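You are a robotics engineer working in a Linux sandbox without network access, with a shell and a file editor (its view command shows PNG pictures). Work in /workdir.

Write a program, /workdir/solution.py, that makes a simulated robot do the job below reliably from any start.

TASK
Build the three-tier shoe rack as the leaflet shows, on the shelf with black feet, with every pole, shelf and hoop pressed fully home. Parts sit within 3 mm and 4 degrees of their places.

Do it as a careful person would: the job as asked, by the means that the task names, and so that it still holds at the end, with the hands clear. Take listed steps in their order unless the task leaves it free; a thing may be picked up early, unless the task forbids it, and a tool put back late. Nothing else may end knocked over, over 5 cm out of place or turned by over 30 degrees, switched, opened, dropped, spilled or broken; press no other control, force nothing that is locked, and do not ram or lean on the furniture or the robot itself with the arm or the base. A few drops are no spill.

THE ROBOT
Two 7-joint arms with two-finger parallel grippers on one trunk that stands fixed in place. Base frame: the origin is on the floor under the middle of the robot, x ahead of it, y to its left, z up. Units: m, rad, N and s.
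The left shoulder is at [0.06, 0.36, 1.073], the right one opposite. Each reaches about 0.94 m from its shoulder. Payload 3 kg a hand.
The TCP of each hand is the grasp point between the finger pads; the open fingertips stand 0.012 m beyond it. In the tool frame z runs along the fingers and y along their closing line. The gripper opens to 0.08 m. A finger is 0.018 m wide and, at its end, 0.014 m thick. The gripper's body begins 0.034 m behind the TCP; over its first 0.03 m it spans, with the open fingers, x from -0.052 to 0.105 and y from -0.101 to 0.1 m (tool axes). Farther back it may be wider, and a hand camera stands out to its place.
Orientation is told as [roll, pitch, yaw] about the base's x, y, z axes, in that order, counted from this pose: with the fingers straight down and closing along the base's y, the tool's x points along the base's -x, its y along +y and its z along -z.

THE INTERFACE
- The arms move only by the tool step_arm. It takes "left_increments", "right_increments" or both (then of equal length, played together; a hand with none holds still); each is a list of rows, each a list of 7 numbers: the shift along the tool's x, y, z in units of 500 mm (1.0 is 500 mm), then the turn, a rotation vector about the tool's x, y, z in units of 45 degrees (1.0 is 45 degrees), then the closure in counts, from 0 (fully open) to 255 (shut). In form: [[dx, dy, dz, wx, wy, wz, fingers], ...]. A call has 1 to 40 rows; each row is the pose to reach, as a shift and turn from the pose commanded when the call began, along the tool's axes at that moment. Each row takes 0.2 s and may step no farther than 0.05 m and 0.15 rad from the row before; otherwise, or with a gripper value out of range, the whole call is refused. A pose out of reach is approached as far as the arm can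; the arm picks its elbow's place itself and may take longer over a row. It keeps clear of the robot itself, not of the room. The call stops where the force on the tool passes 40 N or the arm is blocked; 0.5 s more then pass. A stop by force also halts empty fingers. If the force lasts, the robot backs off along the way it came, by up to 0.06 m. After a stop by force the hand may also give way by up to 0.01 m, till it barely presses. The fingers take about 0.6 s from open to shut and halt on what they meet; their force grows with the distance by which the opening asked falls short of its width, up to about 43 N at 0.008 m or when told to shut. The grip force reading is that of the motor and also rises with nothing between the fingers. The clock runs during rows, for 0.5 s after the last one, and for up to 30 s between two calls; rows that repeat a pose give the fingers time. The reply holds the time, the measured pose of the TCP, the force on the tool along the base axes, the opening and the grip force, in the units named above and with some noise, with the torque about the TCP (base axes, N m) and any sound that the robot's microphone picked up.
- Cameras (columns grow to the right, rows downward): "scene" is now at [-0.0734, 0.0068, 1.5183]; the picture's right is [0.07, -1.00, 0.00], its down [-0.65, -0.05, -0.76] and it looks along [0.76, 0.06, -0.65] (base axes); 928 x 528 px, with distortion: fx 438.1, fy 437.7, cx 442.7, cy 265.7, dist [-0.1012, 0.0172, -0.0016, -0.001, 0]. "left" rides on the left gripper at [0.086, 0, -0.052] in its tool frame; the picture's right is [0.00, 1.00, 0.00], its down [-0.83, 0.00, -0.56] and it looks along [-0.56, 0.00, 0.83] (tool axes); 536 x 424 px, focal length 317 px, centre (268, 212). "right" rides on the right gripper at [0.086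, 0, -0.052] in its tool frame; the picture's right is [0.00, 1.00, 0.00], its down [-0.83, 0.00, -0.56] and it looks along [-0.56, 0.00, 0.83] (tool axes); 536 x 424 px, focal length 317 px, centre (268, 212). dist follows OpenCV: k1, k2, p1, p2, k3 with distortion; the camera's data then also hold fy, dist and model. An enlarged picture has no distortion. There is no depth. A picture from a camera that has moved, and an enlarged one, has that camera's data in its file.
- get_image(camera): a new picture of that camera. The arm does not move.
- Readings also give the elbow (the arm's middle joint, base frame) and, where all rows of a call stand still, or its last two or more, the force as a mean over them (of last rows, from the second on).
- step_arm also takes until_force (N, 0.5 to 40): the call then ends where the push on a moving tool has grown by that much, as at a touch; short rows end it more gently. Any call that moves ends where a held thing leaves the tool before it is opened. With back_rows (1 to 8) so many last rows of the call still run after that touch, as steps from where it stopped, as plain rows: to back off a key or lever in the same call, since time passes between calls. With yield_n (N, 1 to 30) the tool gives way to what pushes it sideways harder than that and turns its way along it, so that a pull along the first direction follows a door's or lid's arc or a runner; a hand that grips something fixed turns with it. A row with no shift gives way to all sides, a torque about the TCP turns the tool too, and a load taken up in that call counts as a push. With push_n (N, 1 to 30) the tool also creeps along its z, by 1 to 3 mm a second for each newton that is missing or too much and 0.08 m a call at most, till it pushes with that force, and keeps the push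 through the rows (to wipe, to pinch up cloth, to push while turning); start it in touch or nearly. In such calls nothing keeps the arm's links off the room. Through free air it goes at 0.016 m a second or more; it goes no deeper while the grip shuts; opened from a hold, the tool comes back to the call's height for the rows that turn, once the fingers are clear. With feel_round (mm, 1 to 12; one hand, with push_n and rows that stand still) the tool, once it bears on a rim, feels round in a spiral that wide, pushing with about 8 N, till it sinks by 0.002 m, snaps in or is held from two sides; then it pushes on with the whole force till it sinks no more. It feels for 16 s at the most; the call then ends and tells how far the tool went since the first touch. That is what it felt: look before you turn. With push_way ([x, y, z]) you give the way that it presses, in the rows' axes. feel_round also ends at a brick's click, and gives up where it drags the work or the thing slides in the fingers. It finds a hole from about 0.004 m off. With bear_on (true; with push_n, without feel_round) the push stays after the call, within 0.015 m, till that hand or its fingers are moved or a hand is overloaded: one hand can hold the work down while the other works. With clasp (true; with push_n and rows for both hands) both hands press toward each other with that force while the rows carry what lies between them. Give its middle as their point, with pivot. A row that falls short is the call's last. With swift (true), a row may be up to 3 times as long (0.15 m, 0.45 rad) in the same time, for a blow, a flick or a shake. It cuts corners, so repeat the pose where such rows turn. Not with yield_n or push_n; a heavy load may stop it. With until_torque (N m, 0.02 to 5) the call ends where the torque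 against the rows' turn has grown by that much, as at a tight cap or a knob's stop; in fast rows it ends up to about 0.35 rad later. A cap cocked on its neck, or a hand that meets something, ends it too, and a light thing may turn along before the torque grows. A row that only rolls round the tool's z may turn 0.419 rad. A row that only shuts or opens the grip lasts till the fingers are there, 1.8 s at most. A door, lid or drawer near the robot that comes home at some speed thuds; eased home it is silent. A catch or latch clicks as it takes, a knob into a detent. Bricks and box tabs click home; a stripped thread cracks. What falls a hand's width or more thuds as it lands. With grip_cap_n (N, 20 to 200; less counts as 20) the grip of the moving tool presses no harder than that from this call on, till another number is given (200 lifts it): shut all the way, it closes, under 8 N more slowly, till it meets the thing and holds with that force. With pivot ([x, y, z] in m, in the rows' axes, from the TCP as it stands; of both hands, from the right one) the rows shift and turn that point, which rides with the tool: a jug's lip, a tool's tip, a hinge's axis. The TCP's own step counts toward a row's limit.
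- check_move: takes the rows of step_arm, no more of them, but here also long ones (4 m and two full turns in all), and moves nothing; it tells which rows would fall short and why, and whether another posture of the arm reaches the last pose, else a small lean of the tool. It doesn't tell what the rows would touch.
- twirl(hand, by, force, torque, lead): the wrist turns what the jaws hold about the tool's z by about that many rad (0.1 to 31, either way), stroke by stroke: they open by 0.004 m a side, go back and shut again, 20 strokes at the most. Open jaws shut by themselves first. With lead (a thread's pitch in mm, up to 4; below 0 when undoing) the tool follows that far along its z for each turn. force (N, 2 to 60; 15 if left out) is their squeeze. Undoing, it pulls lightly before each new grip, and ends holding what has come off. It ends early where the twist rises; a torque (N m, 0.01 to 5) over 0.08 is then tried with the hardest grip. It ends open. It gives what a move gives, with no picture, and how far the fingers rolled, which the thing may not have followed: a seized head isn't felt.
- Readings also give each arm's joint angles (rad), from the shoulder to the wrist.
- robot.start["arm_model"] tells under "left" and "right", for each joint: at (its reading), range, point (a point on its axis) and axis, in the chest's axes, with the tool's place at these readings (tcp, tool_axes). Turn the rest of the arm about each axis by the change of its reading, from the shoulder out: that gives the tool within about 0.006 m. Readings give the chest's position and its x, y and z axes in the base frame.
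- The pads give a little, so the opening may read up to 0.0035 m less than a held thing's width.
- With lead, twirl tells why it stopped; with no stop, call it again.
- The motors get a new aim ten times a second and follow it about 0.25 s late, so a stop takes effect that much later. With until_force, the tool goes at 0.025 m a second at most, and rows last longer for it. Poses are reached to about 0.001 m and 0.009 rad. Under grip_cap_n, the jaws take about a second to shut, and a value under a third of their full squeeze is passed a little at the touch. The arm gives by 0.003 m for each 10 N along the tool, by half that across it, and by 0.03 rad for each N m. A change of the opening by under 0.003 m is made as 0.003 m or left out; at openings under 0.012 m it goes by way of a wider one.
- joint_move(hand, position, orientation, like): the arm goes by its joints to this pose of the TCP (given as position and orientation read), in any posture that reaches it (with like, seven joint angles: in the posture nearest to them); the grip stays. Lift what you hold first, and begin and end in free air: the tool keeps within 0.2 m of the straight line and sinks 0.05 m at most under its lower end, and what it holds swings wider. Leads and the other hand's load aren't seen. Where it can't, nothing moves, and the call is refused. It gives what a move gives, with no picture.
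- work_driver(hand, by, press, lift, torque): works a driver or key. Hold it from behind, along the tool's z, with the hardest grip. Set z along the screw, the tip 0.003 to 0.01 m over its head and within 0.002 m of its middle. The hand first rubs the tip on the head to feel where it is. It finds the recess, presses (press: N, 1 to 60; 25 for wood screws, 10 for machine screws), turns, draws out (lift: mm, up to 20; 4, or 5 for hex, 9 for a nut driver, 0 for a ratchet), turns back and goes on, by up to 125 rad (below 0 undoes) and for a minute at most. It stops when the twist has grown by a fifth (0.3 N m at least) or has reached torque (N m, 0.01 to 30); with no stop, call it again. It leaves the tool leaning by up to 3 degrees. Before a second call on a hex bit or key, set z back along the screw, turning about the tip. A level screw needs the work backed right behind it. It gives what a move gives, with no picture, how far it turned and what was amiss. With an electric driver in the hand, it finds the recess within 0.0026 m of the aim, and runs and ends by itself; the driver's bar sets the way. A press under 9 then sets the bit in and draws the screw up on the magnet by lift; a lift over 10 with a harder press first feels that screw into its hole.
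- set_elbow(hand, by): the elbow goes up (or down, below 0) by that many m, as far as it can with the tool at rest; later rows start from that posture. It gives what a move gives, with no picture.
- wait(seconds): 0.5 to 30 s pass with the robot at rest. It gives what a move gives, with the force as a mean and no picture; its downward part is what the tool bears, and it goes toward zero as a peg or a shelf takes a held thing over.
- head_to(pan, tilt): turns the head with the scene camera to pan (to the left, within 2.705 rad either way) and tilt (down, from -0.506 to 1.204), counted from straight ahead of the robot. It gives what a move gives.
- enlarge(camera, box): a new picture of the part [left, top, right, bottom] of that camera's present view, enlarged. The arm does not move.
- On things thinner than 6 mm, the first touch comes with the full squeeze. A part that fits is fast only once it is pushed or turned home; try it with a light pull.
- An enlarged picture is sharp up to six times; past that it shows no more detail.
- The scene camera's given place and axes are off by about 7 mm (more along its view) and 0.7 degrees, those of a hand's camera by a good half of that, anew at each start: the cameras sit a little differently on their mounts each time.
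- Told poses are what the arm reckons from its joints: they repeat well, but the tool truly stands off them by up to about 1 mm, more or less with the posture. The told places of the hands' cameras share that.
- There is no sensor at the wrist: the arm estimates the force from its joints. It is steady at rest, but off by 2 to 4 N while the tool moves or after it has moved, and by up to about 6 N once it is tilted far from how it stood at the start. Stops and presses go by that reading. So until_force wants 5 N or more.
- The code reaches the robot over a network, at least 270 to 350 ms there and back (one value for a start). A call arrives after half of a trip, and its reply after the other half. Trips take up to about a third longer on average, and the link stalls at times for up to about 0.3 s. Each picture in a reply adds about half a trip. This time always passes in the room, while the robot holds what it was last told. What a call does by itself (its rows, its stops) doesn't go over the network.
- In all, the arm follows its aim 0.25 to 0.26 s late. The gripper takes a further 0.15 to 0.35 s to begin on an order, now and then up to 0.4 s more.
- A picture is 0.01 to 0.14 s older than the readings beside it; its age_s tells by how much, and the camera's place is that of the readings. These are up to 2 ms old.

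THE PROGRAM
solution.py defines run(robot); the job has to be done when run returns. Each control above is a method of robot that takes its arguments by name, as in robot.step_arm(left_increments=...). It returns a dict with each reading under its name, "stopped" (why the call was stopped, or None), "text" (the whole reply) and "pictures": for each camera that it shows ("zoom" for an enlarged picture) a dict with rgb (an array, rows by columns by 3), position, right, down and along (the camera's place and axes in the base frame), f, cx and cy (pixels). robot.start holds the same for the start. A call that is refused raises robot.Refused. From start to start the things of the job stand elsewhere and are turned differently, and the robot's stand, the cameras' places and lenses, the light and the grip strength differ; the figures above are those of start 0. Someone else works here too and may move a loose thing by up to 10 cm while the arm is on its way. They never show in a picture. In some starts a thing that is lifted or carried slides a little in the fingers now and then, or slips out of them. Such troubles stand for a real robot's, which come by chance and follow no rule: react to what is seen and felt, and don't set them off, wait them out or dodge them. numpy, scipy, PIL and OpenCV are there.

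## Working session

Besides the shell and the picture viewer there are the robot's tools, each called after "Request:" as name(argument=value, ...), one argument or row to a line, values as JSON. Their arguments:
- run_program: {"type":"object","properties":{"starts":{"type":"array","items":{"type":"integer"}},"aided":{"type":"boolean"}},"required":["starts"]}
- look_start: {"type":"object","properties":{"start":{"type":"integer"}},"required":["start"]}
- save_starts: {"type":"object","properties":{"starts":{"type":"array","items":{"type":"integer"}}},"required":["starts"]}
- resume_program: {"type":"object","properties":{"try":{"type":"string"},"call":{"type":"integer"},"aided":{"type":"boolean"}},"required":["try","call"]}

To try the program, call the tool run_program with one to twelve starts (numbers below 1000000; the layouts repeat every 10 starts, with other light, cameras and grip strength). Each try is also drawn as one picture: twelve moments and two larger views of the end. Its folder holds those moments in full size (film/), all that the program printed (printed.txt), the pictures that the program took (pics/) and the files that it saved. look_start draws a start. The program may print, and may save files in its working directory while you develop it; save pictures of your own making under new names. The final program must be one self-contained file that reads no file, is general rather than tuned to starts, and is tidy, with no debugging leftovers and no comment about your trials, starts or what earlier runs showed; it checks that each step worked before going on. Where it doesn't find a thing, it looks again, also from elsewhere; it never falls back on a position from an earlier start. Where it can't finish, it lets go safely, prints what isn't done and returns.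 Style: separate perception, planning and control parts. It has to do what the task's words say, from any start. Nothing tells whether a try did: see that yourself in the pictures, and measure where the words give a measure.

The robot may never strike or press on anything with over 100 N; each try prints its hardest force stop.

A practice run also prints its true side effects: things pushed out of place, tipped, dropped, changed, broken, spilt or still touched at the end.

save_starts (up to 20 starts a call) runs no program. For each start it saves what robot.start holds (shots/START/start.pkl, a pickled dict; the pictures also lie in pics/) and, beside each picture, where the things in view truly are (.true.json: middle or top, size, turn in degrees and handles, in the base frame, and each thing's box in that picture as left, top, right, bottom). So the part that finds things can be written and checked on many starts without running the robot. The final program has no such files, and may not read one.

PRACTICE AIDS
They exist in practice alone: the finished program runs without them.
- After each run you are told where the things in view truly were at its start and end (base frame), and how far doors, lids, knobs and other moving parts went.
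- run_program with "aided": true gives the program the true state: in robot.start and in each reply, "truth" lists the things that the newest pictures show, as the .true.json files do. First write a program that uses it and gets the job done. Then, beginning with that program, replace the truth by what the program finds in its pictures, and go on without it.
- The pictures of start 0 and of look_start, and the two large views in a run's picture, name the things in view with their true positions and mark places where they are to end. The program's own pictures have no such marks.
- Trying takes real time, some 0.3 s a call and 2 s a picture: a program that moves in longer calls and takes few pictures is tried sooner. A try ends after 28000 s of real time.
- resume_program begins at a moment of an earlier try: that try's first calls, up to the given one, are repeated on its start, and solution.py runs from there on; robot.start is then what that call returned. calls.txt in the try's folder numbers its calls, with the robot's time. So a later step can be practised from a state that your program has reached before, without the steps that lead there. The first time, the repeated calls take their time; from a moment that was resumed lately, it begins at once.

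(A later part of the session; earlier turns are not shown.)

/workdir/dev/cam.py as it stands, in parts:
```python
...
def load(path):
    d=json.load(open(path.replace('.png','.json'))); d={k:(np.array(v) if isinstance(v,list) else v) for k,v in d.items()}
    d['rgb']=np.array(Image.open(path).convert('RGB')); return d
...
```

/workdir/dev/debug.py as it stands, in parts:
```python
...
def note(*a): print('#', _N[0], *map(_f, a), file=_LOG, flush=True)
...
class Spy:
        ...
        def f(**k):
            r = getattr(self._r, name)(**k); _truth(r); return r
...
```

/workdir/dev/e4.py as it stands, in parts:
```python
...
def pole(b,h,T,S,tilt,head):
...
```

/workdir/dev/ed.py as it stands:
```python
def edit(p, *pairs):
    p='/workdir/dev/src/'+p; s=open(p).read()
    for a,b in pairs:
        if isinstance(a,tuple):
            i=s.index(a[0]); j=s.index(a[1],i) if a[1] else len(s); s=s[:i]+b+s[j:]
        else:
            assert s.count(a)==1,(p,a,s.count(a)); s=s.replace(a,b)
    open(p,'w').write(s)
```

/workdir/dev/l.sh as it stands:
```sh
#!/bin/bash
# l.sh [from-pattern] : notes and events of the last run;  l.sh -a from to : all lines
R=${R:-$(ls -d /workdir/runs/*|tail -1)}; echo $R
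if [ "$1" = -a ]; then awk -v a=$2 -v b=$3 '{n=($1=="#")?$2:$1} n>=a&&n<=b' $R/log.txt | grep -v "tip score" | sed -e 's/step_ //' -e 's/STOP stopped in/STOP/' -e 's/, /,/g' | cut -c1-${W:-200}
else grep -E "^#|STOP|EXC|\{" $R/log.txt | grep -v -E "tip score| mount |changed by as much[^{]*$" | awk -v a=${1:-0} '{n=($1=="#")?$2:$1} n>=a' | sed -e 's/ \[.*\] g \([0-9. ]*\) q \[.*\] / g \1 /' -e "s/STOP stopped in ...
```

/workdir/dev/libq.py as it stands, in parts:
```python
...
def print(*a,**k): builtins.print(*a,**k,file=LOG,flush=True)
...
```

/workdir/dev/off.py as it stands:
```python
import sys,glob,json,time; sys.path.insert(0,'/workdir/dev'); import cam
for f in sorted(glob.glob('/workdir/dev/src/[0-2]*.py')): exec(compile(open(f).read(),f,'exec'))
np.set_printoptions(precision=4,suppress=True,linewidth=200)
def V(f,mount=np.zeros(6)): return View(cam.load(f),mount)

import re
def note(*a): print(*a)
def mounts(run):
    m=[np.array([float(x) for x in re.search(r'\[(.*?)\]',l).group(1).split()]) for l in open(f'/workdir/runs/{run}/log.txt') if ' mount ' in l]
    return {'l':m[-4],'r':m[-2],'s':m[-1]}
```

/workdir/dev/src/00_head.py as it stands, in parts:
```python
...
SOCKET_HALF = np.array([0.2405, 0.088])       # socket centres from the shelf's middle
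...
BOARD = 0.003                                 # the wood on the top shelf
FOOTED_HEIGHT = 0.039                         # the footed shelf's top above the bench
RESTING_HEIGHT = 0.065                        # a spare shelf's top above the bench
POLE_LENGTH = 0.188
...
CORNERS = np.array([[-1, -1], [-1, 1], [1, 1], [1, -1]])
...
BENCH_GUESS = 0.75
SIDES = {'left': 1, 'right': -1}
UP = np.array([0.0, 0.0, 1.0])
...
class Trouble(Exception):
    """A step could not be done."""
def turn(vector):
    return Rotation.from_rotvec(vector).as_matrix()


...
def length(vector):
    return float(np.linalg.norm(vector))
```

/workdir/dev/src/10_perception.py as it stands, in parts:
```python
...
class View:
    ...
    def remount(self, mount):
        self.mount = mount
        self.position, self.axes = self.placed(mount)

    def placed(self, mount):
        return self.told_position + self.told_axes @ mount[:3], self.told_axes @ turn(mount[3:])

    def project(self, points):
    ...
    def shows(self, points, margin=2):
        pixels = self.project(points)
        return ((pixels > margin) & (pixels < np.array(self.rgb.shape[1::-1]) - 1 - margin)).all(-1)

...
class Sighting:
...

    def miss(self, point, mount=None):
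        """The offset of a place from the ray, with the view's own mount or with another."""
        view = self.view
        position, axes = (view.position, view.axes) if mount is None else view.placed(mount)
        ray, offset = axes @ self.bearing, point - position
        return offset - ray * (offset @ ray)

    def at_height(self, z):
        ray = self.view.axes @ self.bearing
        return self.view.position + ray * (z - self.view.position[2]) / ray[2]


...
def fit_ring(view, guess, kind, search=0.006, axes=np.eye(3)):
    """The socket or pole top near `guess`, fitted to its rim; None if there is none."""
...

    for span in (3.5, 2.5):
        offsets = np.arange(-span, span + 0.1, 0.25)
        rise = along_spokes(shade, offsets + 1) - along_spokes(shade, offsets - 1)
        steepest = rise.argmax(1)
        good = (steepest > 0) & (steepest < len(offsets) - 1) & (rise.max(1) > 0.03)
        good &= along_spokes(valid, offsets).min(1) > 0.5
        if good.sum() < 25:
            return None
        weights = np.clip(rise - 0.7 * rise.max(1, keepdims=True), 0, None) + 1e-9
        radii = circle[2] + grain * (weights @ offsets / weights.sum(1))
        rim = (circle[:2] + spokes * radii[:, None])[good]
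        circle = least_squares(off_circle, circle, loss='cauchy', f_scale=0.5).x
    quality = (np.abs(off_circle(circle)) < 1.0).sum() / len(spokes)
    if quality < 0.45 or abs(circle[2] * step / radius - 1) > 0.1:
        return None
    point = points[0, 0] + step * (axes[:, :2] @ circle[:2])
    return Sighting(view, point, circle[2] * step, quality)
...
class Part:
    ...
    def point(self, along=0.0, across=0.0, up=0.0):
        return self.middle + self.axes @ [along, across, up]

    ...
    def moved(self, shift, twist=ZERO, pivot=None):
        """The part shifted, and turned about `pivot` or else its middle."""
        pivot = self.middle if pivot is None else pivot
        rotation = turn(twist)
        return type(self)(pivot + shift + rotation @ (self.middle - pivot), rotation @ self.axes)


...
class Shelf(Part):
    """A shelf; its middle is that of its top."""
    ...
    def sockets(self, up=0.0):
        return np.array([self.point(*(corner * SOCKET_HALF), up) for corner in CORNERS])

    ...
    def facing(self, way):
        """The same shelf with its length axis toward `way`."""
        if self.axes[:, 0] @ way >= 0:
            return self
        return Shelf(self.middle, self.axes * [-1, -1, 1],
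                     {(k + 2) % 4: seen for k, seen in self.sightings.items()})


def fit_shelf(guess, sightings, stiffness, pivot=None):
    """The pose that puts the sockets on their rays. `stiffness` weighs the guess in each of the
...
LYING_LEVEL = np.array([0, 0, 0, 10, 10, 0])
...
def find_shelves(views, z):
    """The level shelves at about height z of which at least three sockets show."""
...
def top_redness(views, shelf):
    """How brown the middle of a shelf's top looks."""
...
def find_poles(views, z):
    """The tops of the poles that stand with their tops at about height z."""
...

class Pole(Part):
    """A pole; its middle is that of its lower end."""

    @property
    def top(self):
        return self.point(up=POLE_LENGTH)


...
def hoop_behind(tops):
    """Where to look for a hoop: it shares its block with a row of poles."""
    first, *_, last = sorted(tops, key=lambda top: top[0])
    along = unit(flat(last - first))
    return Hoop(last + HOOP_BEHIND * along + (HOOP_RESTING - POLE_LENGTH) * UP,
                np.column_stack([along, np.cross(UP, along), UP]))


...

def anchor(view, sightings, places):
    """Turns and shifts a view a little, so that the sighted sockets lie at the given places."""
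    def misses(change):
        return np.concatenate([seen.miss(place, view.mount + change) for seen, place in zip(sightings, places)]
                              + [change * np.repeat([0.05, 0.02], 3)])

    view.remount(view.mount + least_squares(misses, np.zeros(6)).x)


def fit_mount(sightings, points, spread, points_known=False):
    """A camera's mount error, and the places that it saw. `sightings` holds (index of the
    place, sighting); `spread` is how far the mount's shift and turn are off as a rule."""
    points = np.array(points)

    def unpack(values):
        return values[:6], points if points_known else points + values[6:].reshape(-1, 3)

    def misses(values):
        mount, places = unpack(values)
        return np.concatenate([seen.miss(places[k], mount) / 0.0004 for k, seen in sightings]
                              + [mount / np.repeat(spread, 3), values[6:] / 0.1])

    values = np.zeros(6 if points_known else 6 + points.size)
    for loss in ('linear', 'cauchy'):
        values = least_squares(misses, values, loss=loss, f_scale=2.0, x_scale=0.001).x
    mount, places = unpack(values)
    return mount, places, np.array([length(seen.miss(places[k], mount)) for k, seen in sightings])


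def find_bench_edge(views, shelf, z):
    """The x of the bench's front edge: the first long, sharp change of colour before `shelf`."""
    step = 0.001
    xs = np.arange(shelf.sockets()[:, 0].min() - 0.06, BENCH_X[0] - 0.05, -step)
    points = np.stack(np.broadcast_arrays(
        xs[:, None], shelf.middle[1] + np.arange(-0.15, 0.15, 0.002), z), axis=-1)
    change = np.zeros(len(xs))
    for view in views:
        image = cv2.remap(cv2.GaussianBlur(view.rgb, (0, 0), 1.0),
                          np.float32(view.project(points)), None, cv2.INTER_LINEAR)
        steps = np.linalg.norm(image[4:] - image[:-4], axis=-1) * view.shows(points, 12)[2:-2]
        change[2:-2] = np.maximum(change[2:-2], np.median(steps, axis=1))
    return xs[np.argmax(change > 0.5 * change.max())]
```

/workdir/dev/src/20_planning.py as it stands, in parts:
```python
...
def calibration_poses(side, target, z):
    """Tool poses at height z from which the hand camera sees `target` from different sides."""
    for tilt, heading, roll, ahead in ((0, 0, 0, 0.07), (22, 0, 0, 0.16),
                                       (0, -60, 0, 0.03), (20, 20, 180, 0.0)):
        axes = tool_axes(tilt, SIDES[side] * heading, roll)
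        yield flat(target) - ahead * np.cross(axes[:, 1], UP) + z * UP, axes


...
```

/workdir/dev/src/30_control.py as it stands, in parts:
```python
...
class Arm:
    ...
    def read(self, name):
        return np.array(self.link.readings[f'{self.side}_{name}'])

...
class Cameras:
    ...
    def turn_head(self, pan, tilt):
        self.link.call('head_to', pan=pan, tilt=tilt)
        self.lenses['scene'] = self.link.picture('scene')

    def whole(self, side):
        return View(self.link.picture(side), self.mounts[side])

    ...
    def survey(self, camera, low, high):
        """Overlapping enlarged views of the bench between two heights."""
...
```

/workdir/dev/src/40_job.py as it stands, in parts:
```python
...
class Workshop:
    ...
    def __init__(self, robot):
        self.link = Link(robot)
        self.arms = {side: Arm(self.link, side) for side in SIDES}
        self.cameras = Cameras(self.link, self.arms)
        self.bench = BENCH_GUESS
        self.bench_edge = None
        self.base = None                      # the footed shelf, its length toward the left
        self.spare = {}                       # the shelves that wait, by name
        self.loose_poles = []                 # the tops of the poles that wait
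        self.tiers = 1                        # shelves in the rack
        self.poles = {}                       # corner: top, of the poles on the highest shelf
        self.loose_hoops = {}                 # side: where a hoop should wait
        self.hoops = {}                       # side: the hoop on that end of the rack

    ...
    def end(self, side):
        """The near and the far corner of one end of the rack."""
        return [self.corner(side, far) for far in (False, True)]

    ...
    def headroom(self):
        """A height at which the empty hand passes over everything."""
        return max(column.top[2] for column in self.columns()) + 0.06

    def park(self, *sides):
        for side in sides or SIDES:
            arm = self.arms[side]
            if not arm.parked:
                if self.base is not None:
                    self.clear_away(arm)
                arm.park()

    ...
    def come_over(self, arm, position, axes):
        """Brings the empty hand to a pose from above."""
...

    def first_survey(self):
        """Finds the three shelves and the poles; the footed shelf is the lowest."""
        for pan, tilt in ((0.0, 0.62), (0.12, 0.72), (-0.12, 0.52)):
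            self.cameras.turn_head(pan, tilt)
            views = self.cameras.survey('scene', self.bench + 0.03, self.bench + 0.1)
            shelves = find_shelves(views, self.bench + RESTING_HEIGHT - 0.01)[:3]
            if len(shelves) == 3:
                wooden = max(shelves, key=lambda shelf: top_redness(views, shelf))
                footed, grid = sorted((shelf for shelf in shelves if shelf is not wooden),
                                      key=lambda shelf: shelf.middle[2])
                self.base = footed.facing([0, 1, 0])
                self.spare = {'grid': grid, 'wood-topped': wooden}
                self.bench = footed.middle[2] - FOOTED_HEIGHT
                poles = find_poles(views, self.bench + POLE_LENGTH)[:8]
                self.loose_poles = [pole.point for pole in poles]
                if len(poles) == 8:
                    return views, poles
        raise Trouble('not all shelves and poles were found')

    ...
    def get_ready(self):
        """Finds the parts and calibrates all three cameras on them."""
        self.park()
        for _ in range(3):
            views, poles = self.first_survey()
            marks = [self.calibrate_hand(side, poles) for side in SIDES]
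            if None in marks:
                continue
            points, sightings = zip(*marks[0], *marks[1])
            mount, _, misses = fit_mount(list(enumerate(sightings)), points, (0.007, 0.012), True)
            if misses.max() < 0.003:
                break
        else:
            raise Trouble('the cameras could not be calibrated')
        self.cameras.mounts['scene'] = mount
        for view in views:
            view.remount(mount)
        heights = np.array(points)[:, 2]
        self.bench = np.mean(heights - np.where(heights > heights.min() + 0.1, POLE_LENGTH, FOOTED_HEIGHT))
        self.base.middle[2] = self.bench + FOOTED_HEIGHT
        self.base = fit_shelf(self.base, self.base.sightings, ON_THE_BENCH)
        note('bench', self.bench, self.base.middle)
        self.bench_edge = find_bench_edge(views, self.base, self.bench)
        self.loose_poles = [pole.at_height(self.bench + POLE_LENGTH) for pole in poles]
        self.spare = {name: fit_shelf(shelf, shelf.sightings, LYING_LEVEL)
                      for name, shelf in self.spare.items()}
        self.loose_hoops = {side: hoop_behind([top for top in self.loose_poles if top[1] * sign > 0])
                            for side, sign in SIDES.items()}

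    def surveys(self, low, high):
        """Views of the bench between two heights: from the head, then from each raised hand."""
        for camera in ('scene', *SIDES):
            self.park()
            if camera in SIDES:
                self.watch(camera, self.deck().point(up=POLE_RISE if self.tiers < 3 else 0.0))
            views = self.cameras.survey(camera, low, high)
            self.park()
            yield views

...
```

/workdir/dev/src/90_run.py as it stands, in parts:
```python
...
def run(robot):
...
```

View /tmp/a.png

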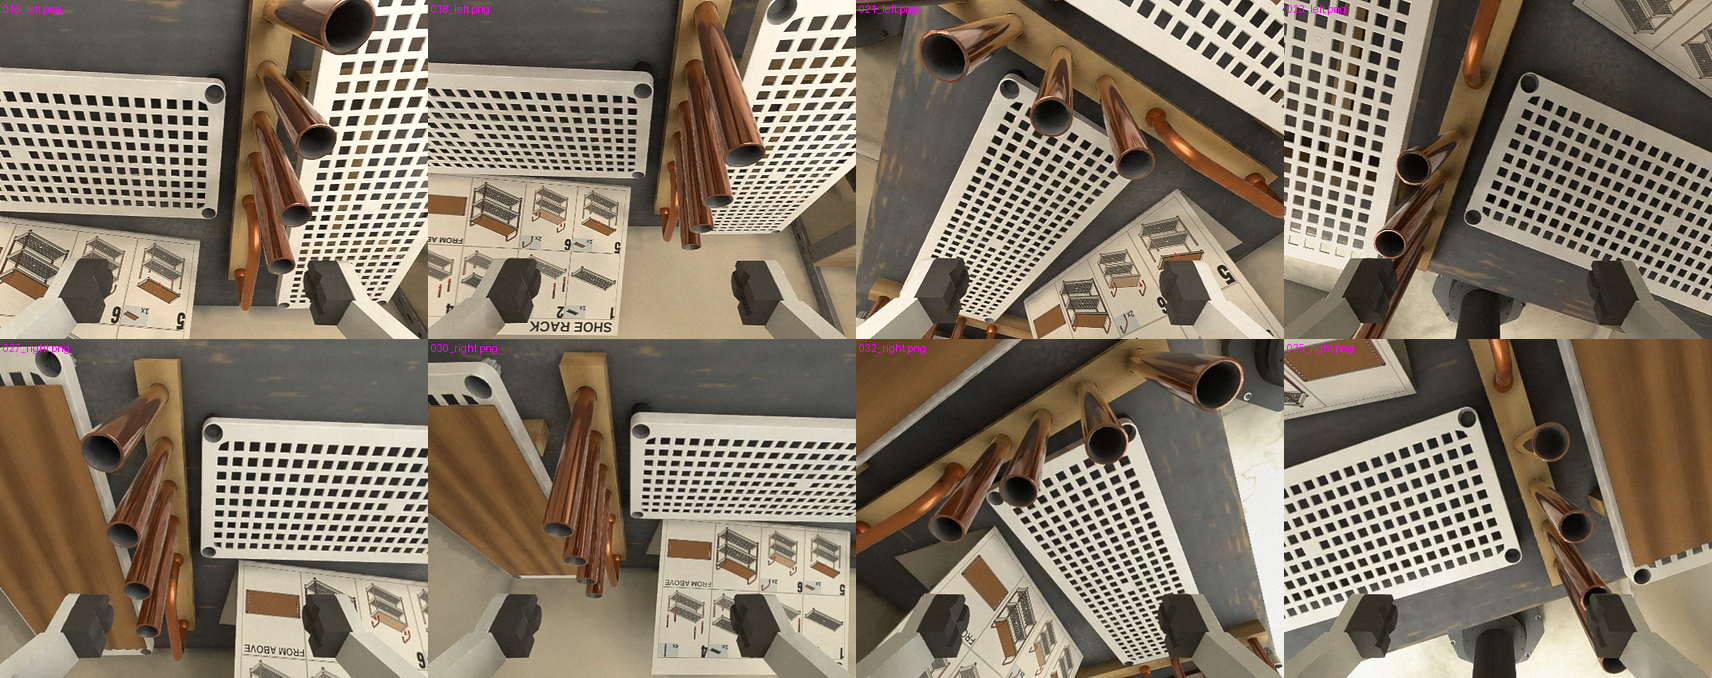

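```bash
cd /workdir/dev; cp -r src src_045; cat > /tmp/e.py <<'EOF'
from ed import edit
edit('10_perception.py',
('''        self.mount = mount
        self.position, self.axes = self.placed(mount)

    def placed(self, mount):
        return self.told_position + self.told_axes @ mount[:3], self.told_axes @ turn(mount[3:])
''', '''        self.mount = mount
        self.position = self.told_position + self.told_axes @ mount[:3]
        self.axes = self.told_axes @ turn(mount[3:])
'''),
(("    def miss(self, point, mount=None):", "    def at_height"), '''    def miss(self, point):
        """The offset of a place from the ray."""
        ray, offset = self.view.axes @ self.bearing, point - self.view.position
        return offset - ray * (offset @ ray)

'''),
(("def anchor(view, sightings, places):", "def find_bench_edge"), '''def anchor(view, sightings, places):
    """Turns and shifts a view a little, so that the sighted sockets lie at the given places."""
    first = view.mount

    def misses(change):
        view.remount(first + change)
        return np.concatenate([seen.miss(place) for seen, place in zip(sightings, places)]
                              + [change * np.repeat([0.05, 0.02], 3)])

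    view.remount(first + least_squares(misses, np.zeros(6)).x)


# How far each camera's mount is shifted and turned as a rule.
MOUNT_SPREADS = {'scene': (0.007, 0.012), 'left': (0.004, 0.007), 'right': (0.004, 0.007)}


def calibrate(views, base, poles):
    """Remounts the views of all three cameras till they agree on the sockets of the footed shelf
    and the tops of the loose poles, as first sighted from the head. Gives that shelf and these
    tops; None if the cameras don't agree."""
    spreads = np.repeat(list(MOUNT_SPREADS.values()), 3)
    first_tops = np.array([pole.point for pole in poles])

    def marks(values):
        mounts, shift, yaw, moves = np.split(values, np.cumsum([len(spreads), 3, 1]))
        for camera, mount in zip(MOUNT_SPREADS, mounts.reshape(-1, 6)):
            for view in views[camera]:
                view.remount(mount)
        shelf = base.moved(shift, yaw * UP)
        heights = np.full(len(poles), shelf.middle[2] - FOOTED_HEIGHT + POLE_LENGTH)
        tops = np.column_stack([first_tops[:, :2] + moves.reshape(-1, 2), heights])
        return shelf, np.vstack([shelf.sockets(), tops])

    def misses(values):
        places = marks(values)[1]
        return np.concatenate([seen.miss(places[k]) / 0.0004 for _, k, seen in sightings]
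                              + [values[:len(spreads)] / spreads])

    from_head = [('scene', k, seen) for k, seen in (*base.sightings.items(), *enumerate(poles, 4))]
    values = np.zeros(len(spreads) + 4 + 2 * len(poles))
    # The poles stand close together, so they are only matched once the sockets have been.
    for count, search in ((4, 0.045), (4, 0.008), (None, 0.012)):
        places = marks(values)[1][:count]
        sightings = [(side, k, fit_ring(view, place, 'socket' if k < 4 else 'pole', search))
                     for side, sign in SIDES.items() for view in views[side]
                     for k, place in enumerate(places)
                     if (place - base.middle)[1] * sign > 0 and view.shows(place, 12)]
        sightings = from_head + [entry for entry in sightings if entry[2] and entry[2].quality > 0.7]
        for loss in ('soft_l1', 'cauchy'):
            values = least_squares(misses, values, loss=loss, f_scale=2.0, x_scale=0.001, ftol=1e-4).x
    shelf, places = marks(values)
    agreeing = [camera for camera, k, seen in sightings if length(seen.miss(places[k])) < 0.001]
    note('calibrate', len(sightings), [agreeing.count(camera) for camera in views], max(length(seen.miss(places[k])) for _, k, seen in sightings), values[:18].reshape(3, 6).round(4).tolist())
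    if min(map(agreeing.count, views)) < 8 or len(agreeing) < 0.85 * len(sightings):
        return None
    return shelf, list(places[4:])


'''))
edit('40_job.py', (("    def first_survey(self):", "    def surveys(self"), '''    def find_shelves_and_poles(self, views):
        """The footed shelf, which is the lowest, the spare shelves by name and the poles."""
        shelves = find_shelves(views, BENCH_GUESS + RESTING_HEIGHT - 0.01)[:3]
        if len(shelves) < 3:
            raise Trouble('not all shelves were found')
        wooden = max(shelves, key=lambda shelf: top_redness(views, shelf))
        footed, grid = sorted((shelf for shelf in shelves if shelf is not wooden),
                              key=lambda shelf: shelf.middle[2])
        poles = find_poles(views, footed.middle[2] - FOOTED_HEIGHT + POLE_LENGTH)[:8]
        if len(poles) < 8:
            raise Trouble('not all poles were found')
        return footed.facing([0, 1, 0]), {'grid': grid, 'wood-topped': wooden}, poles

    def look_round(self, side):
        """Views of one end of the footed shelf and of the poles beside it, from a hand."""
        middle, views = self.base.sockets()[self.end(side)].mean(0), []
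        for position, axes in calibration_poses(side, middle, self.headroom() + 0.02):
            self.come_over(self.arms[side], position, axes)
            views.append(self.cameras.whole(side))
        self.park(side)
        return views

    def take_stock(self, pan, tilt):
        """Finds the parts and calibrates all three cameras on them."""
        self.park()
        self.cameras.turn_head(pan, tilt)
        views = {'scene': self.cameras.survey('scene', BENCH_GUESS + 0.03, BENCH_GUESS + 0.1)}
        self.base, spare, poles = sort_parts(views['scene'])
        self.loose_poles = [pole.point for pole in poles]
        views.update({side: self.look_round(side) for side in SIDES})
        self.base, self.loose_poles = calibrate(views, self.base, poles)
        self.cameras.mounts = {camera: views[camera][0].mount for camera in views}
        self.bench = self.base.middle[2] - FOOTED_HEIGHT
        note('bench', self.bench, self.base.middle)
        self.bench_edge = find_bench_edge(views['scene'], self.base, self.bench)
        self.spare = {name: fit_shelf(shelf, shelf.sightings, LYING_LEVEL) for name, shelf in spare.items()}
        self.loose_hoops = {side: hoop_behind([top for top in self.loose_poles if top[1] * sign > 0])
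                            for side, sign in SIDES.items()}

    def get_ready(self):
        """Takes stock, from another pose of the head each time that fails."""
        *first, last = (0.0, 0.62), (0.12, 0.72), (-0.12, 0.52), (-0.08, 0.7), (0.06, 0.56)
        for pose in first:
            with suppress(Trouble):
                return self.take_stock(*pose)
        return self.take_stock(*last)

'''),
(("    def find_shelves_and_poles", "    def look_round"), ''),
("        self.bench = BENCH_GUESS\n        self.bench_edge = None\n", "        self.bench = self.bench_edge = None   # its height, and the x of its front edge\n"))
edit('10_perception.py', ("class Pole(Part):", '''def sort_parts(views):
    """The footed shelf, which is the lowest, the spare shelves by name, and the poles."""
    shelves = find_shelves(views, BENCH_GUESS + RESTING_HEIGHT - 0.01)[:3]
    if len(shelves) < 3:
        raise Trouble('not all shelves were found')
    wooden = max(shelves, key=lambda shelf: top_redness(views, shelf))
    footed, grid = sorted((shelf for shelf in shelves if shelf is not wooden),
                          key=lambda shelf: shelf.middle[2])
    poles = find_poles(views, footed.middle[2] - FOOTED_HEIGHT + POLE_LENGTH)[:8]
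    if len(poles) < 8:
        raise Trouble('not all poles were found')
    return footed.facing([0, 1, 0]), {'grid': grid, 'wood-topped': wooden}, poles


class Pole(Part):'''),
('''Gives that shelf and these
    tops; None if the cameras don't agree."""''', '''Gives that shelf and these tops."""'''),
('''        return None
    return shelf, list(places[4:])''', '''        raise Trouble('the cameras could not be calibrated')
    return shelf, list(places[4:])'''))
EOF
PYTHONPATH=. python /tmp/e.py; sed -i '/^_fit_mount = fit_mount/,+2d' debug.py
cat > cal.py <<'EOF'
import sys, glob, os, time
from off import *
from multiprocessing import Pool
def one(run):
    fs = sorted(glob.glob(run + '/pics/*.png'))
    fs = [f for f in fs if not os.path.basename(f).startswith('000')]
    first_hand = next(i for i, f in enumerate(fs) if 'left' in f[-9:])
    views = {'scene': [V(f) for f in fs[:first_hand] if 'zoom' in f[-9:]], 'left': [V(f) for f in fs if 'left' in f[-9:]][:4] if 0 else [V(f) for f in [f for f in fs if 'left' in f[-9:]][:4]], 'right': [V(f) for f in [f for f in fs if 'right' in f[-10:]][:4]]}
    t = time.time(); out = []
    import off; off.note = lambda *a: out.append(a)
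    try:
        base, spare, poles = sort_parts(views['scene']); b0 = base.middle.copy(); t1 = time.time()
        base, tops = calibrate(views, base, poles)
    except Trouble as e: return f'{run[-12:]} {e} {out}'
    old = [np.array([float(x) for x in re.search(r'\[(.*?)\]', l).group(1).split()]) for l in open(run + '/log.txt') if ' mount ' in l]
    m = np.array(out[0][4])
    d = ' '.join(str(np.round((m[i] - old[j]) * 1e3, 1)) for i, j in ((1, -4), (2, -2)))
    return f'{run[-12:]} {t1 - t:.1f} {time.time() - t1:.1f}s n {out[0][1:3]} max {out[0][3] * 1e3:.1f} base {base.middle} {np.degrees(base.yaw):.1f} err0 {((b0 - base.middle) * 1e3).round()} d {d}'
with Pool(4) as p:
    for r in p.imap(one, sorted(sum((glob.glob(f'/workdir/runs/{r}_*') for r in sys.argv[1:]), []))): print(r)
EOF
nproc; python cal.py 040 045
```

```text
2
s/040_start1 6.8 6.9s n (49, [12, 18, 19]) max 0.4 base [ 0.7652 -0.0357  0.7795] 90.0 err0 [11. -2.  3.] d [-0.1  0.   0.8 -1.   0.4  1.6] [-0.1 -1.4 -0.6 -4.9  0.3  0.6]
/040_start10 9.0 6.3s n (49, [12, 18, 19]) max 0.5 base [ 0.7914 -0.0284  0.7796] 86.7 err0 [-2.  9. -3.] d [-0.3 -0.4 -2.6 -3.8  1.2 -2. ] [-0.6 -0.7  1.5 -1.1  2.2 -2.1]
/040_start11 9.9 8.9s n (52, [12, 20, 20]) max 0.7 base [ 0.7637 -0.0355  0.7795] 89.8 err0 [ -8.   4. -12.] d [ 1.5  0.7  0.1  2.2 -4.6  4.4] [ 1.1 -0.7  1.3 -3.7 -4.1  6.2]
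s/040_start2 9.3 6.3s n (51, [12, 20, 19]) max 0.7 base [ 0.7488 -0.0429  0.78  ] 90.1 err0 [ 4. -7. -5.] d [-0.1  0.3 -2.6 -2.2  0.1 -1.4] [-0.5 -0.5  2.6 -1.8  2.  -1.2]
s/040_start3 9.3 7.2s n (48, [12, 18, 18]) max 0.4 base [ 0.7617 -0.0333  0.7798] 88.0 err0 [ 4. -6.  5.] d [ 0.2 -0.4 -1.8 -3.2 -0.8 -0.4] [ 0.1 -0.8  1.2 -3.6 -0.7  2.5]
s/040_start7 6.4 6.5s n (53, [12, 20, 21]) max 0.7 base [ 0.7654 -0.0342  0.7803] 90.1 err0 [-0. -7.  0.] d [-0.2 -0.4 -0.6 -3.1  1.1 -0.7] [ 0.4 -1.3 -0.7 -2.9 -1.9  3.2]
s/040_start8 7.8 7.7s n (51, [12, 20, 19]) max 0.6 base [ 0.7649 -0.0357  0.7802] 89.9 err0 [-11.   3.  -3.] d [ 0.4  0.1 -2.4 -1.9 -1.8  1.1] [-0.1 -0.8 -0.6 -2.8  0.5  2. ]
s/040_start9 9.4 8.4s n (52, [12, 20, 20]) max 0.5 base [ 0.7649 -0.0361  0.7801] 89.9 err0 [12.  5. -5.] d [-0.1 -0.6 -0.1 -2.6  0.5 -1.3] [ 0.3 -0.6 -0.8 -2.2 -1.7  3.3]
/045_start13 6.9 7.7s n (53, [12, 20, 21]) max 0.5 base [ 0.7619 -0.0337  0.7802] 88.1 err0 [-14.   0. -10.] d [-0.8 -1.3 -3.1 -6.   2.2 -9.3] [-1.3 -2.2 -3.   2.8  3.4 -3. ]
/045_start14 7.6 6.9s n (53, [12, 22, 19]) max 1.0 base [ 0.7658 -0.0359  0.7809] 90.0 err0 [-11.  11.  10.] d [ 0.1 -0.2 -2.  -2.1 -0.9 -0.8] [-0.2 -1.1 -1.7 -4.2  0.8  4.6]
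/045_start15 7.0 5.6s n (51, [12, 18, 21]) max 0.7 base [ 0.7644 -0.0349  0.7792] 90.0 err0 [  3. -17.  10.] d [ 0.6 -0.1  0.2  0.4 -1.4  1.4] [ 0.4 -0.3  0.1 -0.6 -2.4  2.3]
/045_start16 7.4 6.2s n (50, [12, 19, 19]) max 0.6 base [ 0.7651 -0.0347  0.7801] 90.0 err0 [-10.  -1.  -7.] d [ 0.   0.5 -1.4 -1.7 -0.5  0.5] [-0.4 -0.9  1.3 -2.8  1.7 -0.1]
/045_start17 6.4 6.2s n (51, [12, 19, 20]) max 0.6 base [ 0.7641 -0.0361  0.779 ] 89.8 err0 [ 4. -8.  5.] d [ 0.1  0.5  0.9 -0.6 -1.   1.5] [ 0.1 -0.9 -0.8 -3.3 -0.3  3.3]
/045_start18 6.0 5.9s n (50, [12, 19, 19]) max 0.4 base [ 0.7639 -0.036   0.7792] 89.9 err0 [ 9.  3. -7.] d [ 0.   0.2 -2.6 -0.7 -0.1  0.6] [ 0.4 -1.3 -1.8 -4.5 -1.6  7.3]
/045_start19 6.2 5.3s n (51, [12, 18, 19]) max 1.6 base [ 0.7651 -0.0351  0.7797] 90.1 err0 [ 2.  9. -4.] d [-0.3 -0.4 -2.  -3.1  2.2  2.5] [-0.1 -1.2 -0.3 -2.6 -0.7  1.2]
/045_start20 5.1 3.0s n (51, [12, 18, 21]) max 0.9 base [ 0.7903 -0.0289  0.7789] 86.5 err0 [-3. -2.  4.] d [ 0.5 -0.2  0.3 -1.6 -2.7  1. ] [ 0.2 -0.2 -1.8 -2.6 -0.5  3.6]
/045_start21 4.1 2.5s n (49, [12, 19, 18]) max 0.5 base [ 0.766  -0.0355  0.7802] 89.9 err0 [ 8. 18. -7.] d [ 0.   0.  -1.8 -1.   0.  -0.2] [-0.2 -0.8  0.2 -1.9  0.2  1.6]
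/045_start22 3.7 2.4s n (48, [12, 19, 17]) max 0.5 base [ 0.7492 -0.0431  0.7795] 89.9 err0 [ -0.   7. -20.] d [ 1.2  0.   2.8  0.5 -4.6  4.7] [-2.   0.1  3.7  2.3  6.1 -0.3]
```

```bash
cd /workdir/dev; cat > cal2.py <<'EOF'
import sys, glob, os, time, pickle
from off import *
import off
src = open('/workdir/dev/src/10_perception.py').read()
src = src[src.index('def calibrate('):src.index('def find_bench_edge')]
src = src.replace("    shelf, places = marks(values)\n", "    return from_head, sightings, values\n")
exec(src, vars(off))
from multiprocessing import Pool
def one(run):
    fs = sorted(glob.glob(run + '/pics/*.png'))
    fs = [f for f in fs if not os.path.basename(f).startswith('000')]
    first_hand = next(i for i, f in enumerate(fs) if 'left' in f[-9:])
    views = {'scene': [V(f) for f in fs[:first_hand] if 'zoom' in f[-9:]], 'left': [V(f) for f in [f for f in fs if 'left' in f[-9:]][:4]], 'right': [V(f) for f in [f for f in fs if 'right' in f[-10:]][:4]]}
    base, spare, poles = sort_parts(views['scene'])
    _, s, values = off.calibrate(views, base, poles)
    ids = {id(v): i for c in views for i, v in enumerate(views[c])}
    return run[-11:], dict(base=(base.middle, base.axes), tops=np.array([p.point for p in poles]), values=values, s=[(c, ids[id(x.view)], k, x.view.told_position, x.view.told_axes, x.bearing, x.radius, x.quality) for c, k, x in s])
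with Pool(2) as p:
    pickle.dump(dict(p.map(one, sorted(sum((glob.glob(f'/workdir/runs/{r}_*') for r in sys.argv[1:]), [])))), open('/tmp/cal.pkl', 'wb'))
EOF
python cal2.py 040 045
cat > cal3.py <<'EOF'
import pickle
from off import *
D = pickle.load(open('/tmp/cal.pkl', 'rb')); names = list(MOUNT_SPREADS); spreads = np.repeat(list(MOUNT_SPREADS.values()), 3)
def fit(d, free):
    base = Shelf(*d['base']); s = d['s']
    ci = np.array([names.index(x[0]) for x in s]); k = np.array([x[2] for x in s]); P = np.array([x[3] for x in s]); A = np.array([x[4] for x in s]); B = np.array([x[5] for x in s])
    def res(v, raw=False):
        m = v[:18].reshape(3, 6); sh = base.moved(v[18:21], v[21] * UP); e = np.zeros(3); e[free] = v[38:]
        so = np.array([sh.point(*(c * (SOCKET_HALF + e[1:])), 0) for c in CORNERS])
        X = np.vstack([so, np.column_stack([d['tops'][:, :2] + v[22:38].reshape(-1, 2), np.full(8, sh.middle[2] + 0.149 + e[0])])])
        R = Rotation.from_rotvec(m[:, 3:]).as_matrix()
        pos = P + np.einsum('nij,nj->ni', A, m[ci, :3]); ray = np.einsum('nij,njk,nk->ni', A, R[ci], B); o = X[k] - pos
        miss = o - ray * (o * ray).sum(1)[:, None]
        if raw: return sh.middle[2], e, miss, m
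        return np.r_[miss.ravel() / 0.0004, v[:18] / spreads]
    r = least_squares(res, np.r_[d['values'], np.zeros(len(free))], loss='cauchy', f_scale=2, x_scale=0.001)
    return res(r.x, True), r.cost
for free in ([], [0], [0, 1, 2]):
    out = [fit(d, free) for d in D.values()]
    z = np.array([o[0][0] for o in out]); e = np.array([o[0][1] for o in out]) * 1e3; m = np.array([o[0][3] for o in out]) * 1e3
    print(free, 'z', z.mean().round(4), z.std().round(4), 'e', e.mean(0).round(2), e.std(0).round(2), 'cost', np.mean([o[1] for o in out]).round(1)); print(m.mean(0).round(1)); print(m.std(0).round(1))
EOF
python cal3.py
```

```text
[] z 0.7798 0.0005 e [0. 0. 0.] [0. 0. 0.] cost 12.7
[[ 0.8  1.  -1.7  2.9  0.3  0.2]
 [ 0.8 -0.4 -0.7 -1.2 -0.6 -1.8]
 [ 0.7 -1.   0.7 -1.3 -0.2  0.7]]
[[4.  3.  7.2 7.5 5.8 6.7]
 [2.9 2.8 4.2 3.7 3.7 4.3]
 [2.2 2.5 3.6 4.  4.6 4.6]]
[0] z 0.7792 0.0004 e [0.58 0.   0.  ] [0.18 0.   0.  ] cost 11.5
[[ 0.8 -0.6 -1.4  1.2  0.3  0.2]
 [ 0.7 -0.1 -0.6  0.2 -0.3 -1.5]
 [ 0.7 -0.7  0.8  0.1 -0.4  0.5]]
[[3.9 3.1 7.2 7.6 5.9 6.7]
 [2.9 2.8 4.3 3.8 3.7 4.2]
 [2.2 2.6 3.6 4.  4.5 4.6]]
[0, 1, 2] z 0.7792 0.0005 e [ 0.5   0.   -0.16] [0.24 0.32 0.11] cost 8.2
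[[ 0.8 -1.1 -1.   0.7  0.3  0.2]
 [ 0.7 -0.1 -0.2  0.6 -0.4 -1.4]
 [ 0.7 -0.6  1.2  0.4 -0.4  0.3]]
[[3.8 3.1 7.  7.7 5.9 6.7]
 [2.9 2.8 4.3 3.7 3.9 4.3]
 [2.2 2.6 3.5 4.1 4.3 4.6]]
```

```bash
cd /workdir; sed -i 's/^FOOTED_HEIGHT = 0.039  /FOOTED_HEIGHT = 0.0385 /' dev/src/00_head.py; grep FOOTED_H dev/src/00_head.py; cat runs/045_*/log.txt | grep -E '^# [0-9]+ drop' | awk '{printf "%.1f/%.2f/%.2f\n", $4*1000,$5,$6}' | sort -n | tr '\n' ' '; echo; for s in 15 17 18 19 21; do echo == $s; grep -E '^#' runs/045_start$s/log.txt | grep -B4 -A2 "RETRY straighten" | cut -c1-150; done; grep SLID runs/045_*/log.txt
```

```text
FOOTED_HEIGHT = 0.0385                        # the footed shelf's top above the bench
-3.0/0.78/0.58 -2.5/0.85/0.58 -2.0/0.64/0.38 -2.0/0.81/0.18 -2.0/0.84/0.60 -2.0/0.86/0.19 -1.5/0.74/0.16 -1.5/0.78/0.16 -1.5/0.79/0.06 -1.5/0.84/0.26 -1.5/0.85/0.26 -1.5/0.85/0.36 -1.0/0.69/0.10 -1.0/0.70/0.18 -1.0/0.74/0.31 -1.0/0.87/0.16 -1.0/0.87/0.16 -1.0/0.87/0.27 -1.0/0.87/0.37 -1.0/0.88/0.14 -1.0/0.88/0.41 -1.0/0.89/0.24 -1.0/0.90/0.47 -1.0/0.91/0.36 -1.0/0.93/0.57 -0.5/0.73/0.20 -0.5/0.73/0.53 -0.5/0.75/0.32 -0.5/0.76/0.16 -0.5/0.76/0.22 -0.5/0.77/0.08 -0.5/0.84/0.30 -0.5/0.85/0.36 -0.5/0.85/0.53 -0.5/0.88/0.12 0.0/0.69/0.23 0.0/0.70/0.32 0.0/0.75/0.20 0.0/0.75/0.25 0.0/0.77/0.18 0.0/0.78/0.22 0.0/0.88/0.39 0.0/0.91/0.17 0.0/0.92/0.13 0.5/0.71/0.32 0.5/0.79/0.17 0.5/0.84/0.27 0.5/0.85/0.15 0.5/0.89/0.37 0.5/0.91/0.23 1.0/0.67/0.37 1.0/0.69/0.21 1.0/0.71/0.40 1.0/0.74/0.23 1.0/0.82/0.24 1.0/0.88/0.38 1.0/0.90/0.15 1.0/0.91/0.36 1.5/0.68/0.25 1.5/0.68/0.38 1.5/0.69/0.31 1.5/0.84/0.08 2.0/0.60/0.26 2.0/0.64/0.32 2.0/0.72/0.44 2.5/0.63/0.29 2.5/0.69/0.52 
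== 15
# 392 look (0.7833 0.0105 [-0.0005  0.      0.    ])
# 395 enter 0.0065 [ 0.0003 -0.     -0.0065] [ 0.0008 -0.0012  0.1815]
# 402 press True [-0.0004 -0.0003  0.1712]
# 405 top [-0.0034  0.0003  0.    ]
# 405 RETRY straighten
# 410 press True [-0.0004  0.0004  0.172 ]
# 413 top [-0.      0.0008  0.    ]
== 17
# 308 look (0.7750 0.0106 [0.0009 0.0003 0.    ])
# 311 enter 0.0072 [ 0.0009  0.     -0.0072] [-0.0011  0.0007  0.1808]
# 317 press True [-0.0003  0.      0.1704]
# 320 top [-0.0025  0.0002  0.    ]
# 320 RETRY straighten
# 325 press True [-0.0004 -0.0003  0.172 ]
# 328 top [ 0.0001 -0.0004  0.    ]
--
# 370 look (0.7833 0.0106 [ 0.0009 -0.0007  0.    ])
# 373 enter 0.0073 [ 0.0009  0.     -0.0073] [0.0007 0.0001 0.1807]
# 381 press True [-0.0002  0.      0.1705]
# 384 top [-0.0026 -0.0004  0.    ]
# 384 RETRY straighten
# 389 press True [-0.0008 -0.0005  0.172 ]
# 392 top [ 0.0003 -0.0008  0.    ]
== 18
# 318 look (0.8250 0.0105 [ 0.0016 -0.0005  0.    ])
# 321 enter 0.0088 [ 0.0002 -0.0005 -0.0088] [-0.0012  0.0013  0.1792]
# 326 press True [-0.0002  0.0002  0.1716]
# 329 top [-0.0021  0.0004  0.    ]
# 329 RETRY straighten
# 336 press True [-0.0004  0.0002  0.1721]
# 339 top [-0.0012 -0.0005  0.    ]
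== 19
# 43 look (0.7667 0.0105 [ 0.0006 -0.0011  0.    ])
# 46 enter 0.0056 [ 0.0003  0.0001 -0.0056] [-0.0014  0.0023  0.1824]
# 57 press True [-0.0002 -0.0009  0.1719]
# 60 top [ 0.0011 -0.0014  0.    ]
# 60 RETRY straighten
# 65 press True [ 0.0006 -0.0006  0.1723]
# 68 top [ 0.0006 -0.0009  0.    ]
== 21
# 50 look (0.7750 0.0105 [-0.     -0.0002  0.    ])
# 53 enter 0.0083 [ 0.0011 -0.0007 -0.0083] [-0.0027 -0.0007  0.1797]
# 58 press True [-0.0002  0.      0.1729]
# 61 top [ 0.0019 -0.0005  0.    ]
# 61 RETRY straighten
# 68 press True [0.0008 0.0001 0.1721]
# 71 top [ 0.0008 -0.0002  0.    ]
runs/045_start14/log.txt:# 529 SLID hoop 0.6098 0.5976
runs/045_start14/log.txt:# 534 SLID hoop 0.6402 0.7500
runs/045_start14/log.txt:# 611 SLID hoop 0.6098 0.6098
runs/045_start18/log.txt:# 571 SLID hoop 0.5366 0.6768
runs/045_start18/log.txt:# 576 SLID hoop 0.6341 0.6646
runs/045_start18/log.txt:# 666 SLID hoop 0.6220 0.6159
runs/045_start18/log.txt:# 671 SLID hoop 0.6037 0.5976
runs/045_start18/log.txt:# 679 SLID hoop 0.5976 0.5854
runs/045_start18/log.txt:# 687 SLID hoop 0.6037 0.5549
```

```bash
cd /workdir; grep -h -E "^[0-9]+ .*STOP" runs/045_start17/log.txt | grep -v "changed by as much" | cut -c1-330; R=runs/045_start18 dev/l.sh -a 60 72; grep "^T" runs/045_start18/log.txt | head -5
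```

```text
152 step_ l 236.5 [0.79, 0.4211, 0.8199] [0.0, -0.348, -0.001] F [2.1, 0.2, 0.4] M [-0.12, 0.11, 0.06] g 0.0475 0.1 q [-0.13, 0.78, 0.05, 1.71, 0.0, 0.31, -0.1] STOP stopped in row 7 (left hand): the force on the tool passed its limit at 40 N (the readings are from after the  
runs/045_start18
60 joint l 95.4 [0.7388,0.2685,1.0105] [-0.004,-0.002,0.002] F [1.6,0.1,0.5] M [0.2,0.11,-0.03] g 0.036 0.0 q [0.14,0.47,-0.01,1.57,0.01,1.1,0.13]  
61 l 96.7 [0.7388,0.2688,0.9681] [0.005,0.0,0.001] F [0.8,0.8,0.6] M [0.01,0.03,-0.08] g 0.036 0.1 q [0.14,0.52,-0.01,1.61,0.0,1.02,0.14]  
63 l 98.2 [0.7396,0.2683,0.9459] [-0.003,0.002,0.002] F [0.5,1.0,0.1] M [-0.15,-0.14,-0.1] g 0.036 0.0 q [0.14,0.55,-0.01,1.62,0.01,0.98,0.13]  
64 l 99.2 [0.7388,0.269,0.9456] [0.005,0.003,-0.007] F [0.2,0.0,-0.3] M [0.07,-0.1,-0.16] g 0.036 0.0 q [0.14,0.54,-0.01,1.63,0.0,0.98,0.13]  
65 l 100.2 [0.7387,0.2683,0.9464] [-0.003,-0.003,0.002] F [0.5,0.4,-0.6] M [0.13,0.0,-0.14] g 0.036 0.1 q [0.14,0.54,-0.01,1.63,0.01,0.97,0.13]  
66 l 102.7 [0.7382,0.269,0.9095] [-0.002,-0.002,0.002] F [1.7,0.4,1.7] M [0.04,0.15,-0.02] g 0.036 0.1 q [0.14,0.59,-0.01,1.66,0.01,0.9,0.13]  
67 l 104.2 [0.7384,0.269,0.9096] [-0.003,-0.002,0.002] F [1.8,0.5,1.8] M [0.04,0.14,-0.04] g 0.0224 47.2 q [0.14,0.59,-0.01,1.66,0.01,0.9,0.13]  
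68 l 105.7 [0.7384,0.2693,0.9448] [-0.002,-0.002,0.002] F [1.5,-0.4,-0.6] M [0.01,-0.02,-0.14] g 0.0 35.7 q [0.14,0.54,-0.01,1.64,0.01,0.96,0.13] STOP row 3 (left hand): the held thing left the tool; 
# 68 RETRY near left pole a part slipped out of the left hand
69 l 107.6 [0.7385,0.2692,0.9447] [-0.002,-0.002,0.002] F [1.4,-0.3,-0.5] M [0.01,-0.02,-0.15] g 0.036 0.1 q [0.14,0.54,-0.01,1.64,0.01,0.96,0.13]  
70 l 109.6 [0.7382,0.2693,1.0096] [-0.002,-0.002,0.002] F [0.7,0.4,-0.5] M [0.01,0.04,-0.01] g 0.036 0.1 q [0.14,0.47,-0.01,1.58,0.01,1.1,0.13]  
71 joint l 113.5 [0.3809,0.4698,1.2497] [0.002,-0.262,-0.002] F [1.1,1.7,0.1] M [-0.29,-0.23,-0.13] g 0.036 0.1 q [-0.21,-0.85,-0.11,2.41,-0.01,1.32,-0.29]  
T 19 shoe rack leaflet [1.089, -0.035, 0.873] -90.0 0
T 22 drying rest [0.85, -0.492, 0.762] -90.0 0
T 41 copper pole [0.795, 0.269, 0.869] -90.0 0
T 42 copper pole [0.795, 0.269, 0.908] -90.0 0
T 43 copper pole [0.854, 0.205, 0.908] -120.0 0
```

```bash
cd /workdir; W=330 R=runs/045_start17 dev/l.sh -a 140 162 | sed -e 's/q \[[^]]*\]//'; W=330 R=runs/045_start17 dev/l.sh -a 396 446 | grep -E "^#|STOP" | sed -e 's/q \[[^]]*\]//' | cut -c1-200;  W=330 R=runs/045_start18 dev/l.sh -a 396 424 | grep -E "^#|STOP" | sed -e 's/q \[[^]]*\]//' | cut -c1-200
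```

```text
runs/045_start17
140 r 218.9 [0.675,-0.2776,0.9872] [0.0,0.0,0.066] F [-0.8,0.3,0.2] M [-0.15,-0.1,-0.02] g 0.0355 0.1   
# 141 top [-0.0004  0.0004  0.    ]
142 r 220.7 [0.6748,-0.2777,1.0102] [0.0,0.0,0.066] F [-0.4,0.5,-0.3] M [-0.17,-0.16,-0.03] g 0.0355 0.0   
143 joint r 223.6 [0.3801,-0.47,1.2501] [0.0,-0.26,0.001] F [-0.6,0.8,0.7] M [-0.14,0.12,0.02] g 0.0355 0.2   
# 144 TRUE poles1 base [ 0.765 -0.035  0.76 ] -90.0 poles4 [-0.0,-0.5,857.0] zmax 0.857
# 144 SAVED poles1 real 251
# 146 locate [0.8498 0.4214 0.8033] [ 1.     -0.0027  0.    ] 4 0.0002
147 l 227.3 [0.3801,0.4699,1.2498] [-0.003,-0.264,-0.002] F [-0.1,-0.1,-0.9] M [0.0,0.02,-0.08] g 0.0475 0.0   
148 joint l 230.6 [0.7898,0.4212,1.0104] [0.002,-0.352,-0.003] F [-0.1,0.4,1.2] M [-0.1,0.04,0.02] g 0.0475 0.0   
149 l 232.9 [0.7894,0.4217,0.8307] [0.002,-0.349,-0.004] F [0.8,0.7,-0.6] M [-0.06,0.08,0.01] g 0.0475 0.1   
# 151 unmoved (0.0002 0.0002 0.0001 0.0002)
152 l 236.5 [0.79,0.4211,0.8199] [0.0,-0.348,-0.001] F [2.1,0.2,0.4] M [-0.12,0.11,0.06] g 0.0475 0.1  STOP row 7 (left hand): the force on the tool passed its limit at 40 N (the readings are from after the  
153 l 237.6 [0.7901,0.421,0.8199] [0.0,-0.349,-0.002] F [1.6,0.3,3.0] M [-0.17,0.15,0.06] g 0.0475 0.1   
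154 l 240.9 [0.7324,0.4204,0.8198] [0.0,-0.351,-0.002] F [-0.3,0.8,3.5] M [-0.13,-0.04,0.03] g 0.0475 0.1   
155 l 242.0 [0.7311,0.4214,0.8254] [0.002,-0.347,-0.002] F [0.0,0.8,-0.6] M [-0.05,-0.03,-0.16] g 0.0475 0.1   
156 l 244.2 [0.731,0.4216,1.0113] [0.0,-0.347,-0.002] F [-0.3,0.8,-0.7] M [-0.12,-0.07,0.01] g 0.0475 0.1   
157 joint l 247.3 [0.3797,0.47,1.2504] [-0.002,-0.26,0.002] F [-0.9,0.4,-0.1] M [-0.03,-0.09,0.02] g 0.0475 0.0   
# 159 locate [0.7939 0.4206 0.8032] [ 1.    -0.006  0.   ] 4 0.0003
160 joint r 252.1 [0.5326,-0.0509,1.2701] [-0.002,1.115,3.14] F [0.2,0.6,-0.8] M [-0.28,0.12,0.19] g 0.0355 0.0   
# 162 tops [ 0.0006  0.0001 -0.0007] ([-0.1 -0. ] [0.  0.1] [-0.  -0.3] [0.1 0.2]) (0.9750 0.9667 1.0000 1.0000)
# 397 locate [ 0.8475 -0.4932  0.8052] [ 1.     -0.0018  0.    ] 4 0.0003
# 402 unmoved (0.0003 0.0001 0.0002 0.0002)
403 r 656.5 [0.7871,-0.4932,0.8214] [0.0,-0.349,-0.004] F [-0.6,2.2,0.7] M [-0.39,-0.08,0.1] g 0.0484 0.0  STOP row 7 (right hand): the force on the tool changed by as much as was asked; the commanded
# 410 locate [ 0.8006 -0.4926  0.8052] [1.     0.0058 0.    ] 2 0.0002
# 418 RETRY located [ 0.8004 -0.4925  0.8053] [ 1.      0.0061 -0.    ]
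# 421 tops [0.0012 0.0003 0.0005] ([-1.   0.3] [ 0.6 -0.5] [ 0.2 -0. ] [-0.   0.4]) (1.0000 1.0000 0.8667 1.0000)
# 428 unmoved (0.0003 0.0002 0.0002)
# 430 shelf gap 0.0105 [-0.0247 -0.0016  0.2178]
# 440 tops [0.0012 0.0004 0.0003] ([-0.9  0.3] [ 0.5 -0.4] [ 0.2 -0.1] [0.  0.4]) (1.0000 0.9833 0.8833 1.0000)
# 442 PRIED 0.0032
# 398 TRUE poles2 base [ 0.765 -0.036  0.76 ] -90.0 poles4 [-0.0,0.5,857.0] zmax 0.857 poles4 [0.3,0.2,1048.0] zmax 1.048 grid [0.0,0.0,952.0]
# 398 SAVED poles2 real 781
# 400 locate [ 0.8526 -0.4938  0.8024] [ 1.      0.0026 -0.    ] 3 0.0002
# 405 unmoved (0.0002 0.0003 0.0001)
406 r 651.6 [0.7933,-0.4932,0.8222] [-0.002,-0.349,-0.001] F [-2.2,1.4,1.8] M [-0.22,-0.27,0.13] g 0.0486 0.1  STOP row 5 (right hand): the force on the tool changed by as much as was asked; the comma
# 413 locate [ 0.8077 -0.4932  0.8024] [ 0.9997  0.0236 -0.    ] 2 0.0002
# 419 RETRY located [ 0.8076 -0.493   0.8022] [ 0.9997  0.0249 -0.    ]
# 423 unmoved (0.0004 0.0003 0.0002)
424 r 679.8 [0.7477,-0.4941,0.8222] [-0.002,-0.349,-0.002] F [-1.5,1.9,1.7] M [0.0,-0.19,-0.01] g 0.0486 0.0  STOP row 5 (right hand): the force on the tool changed by as much as was asked; the comman
```

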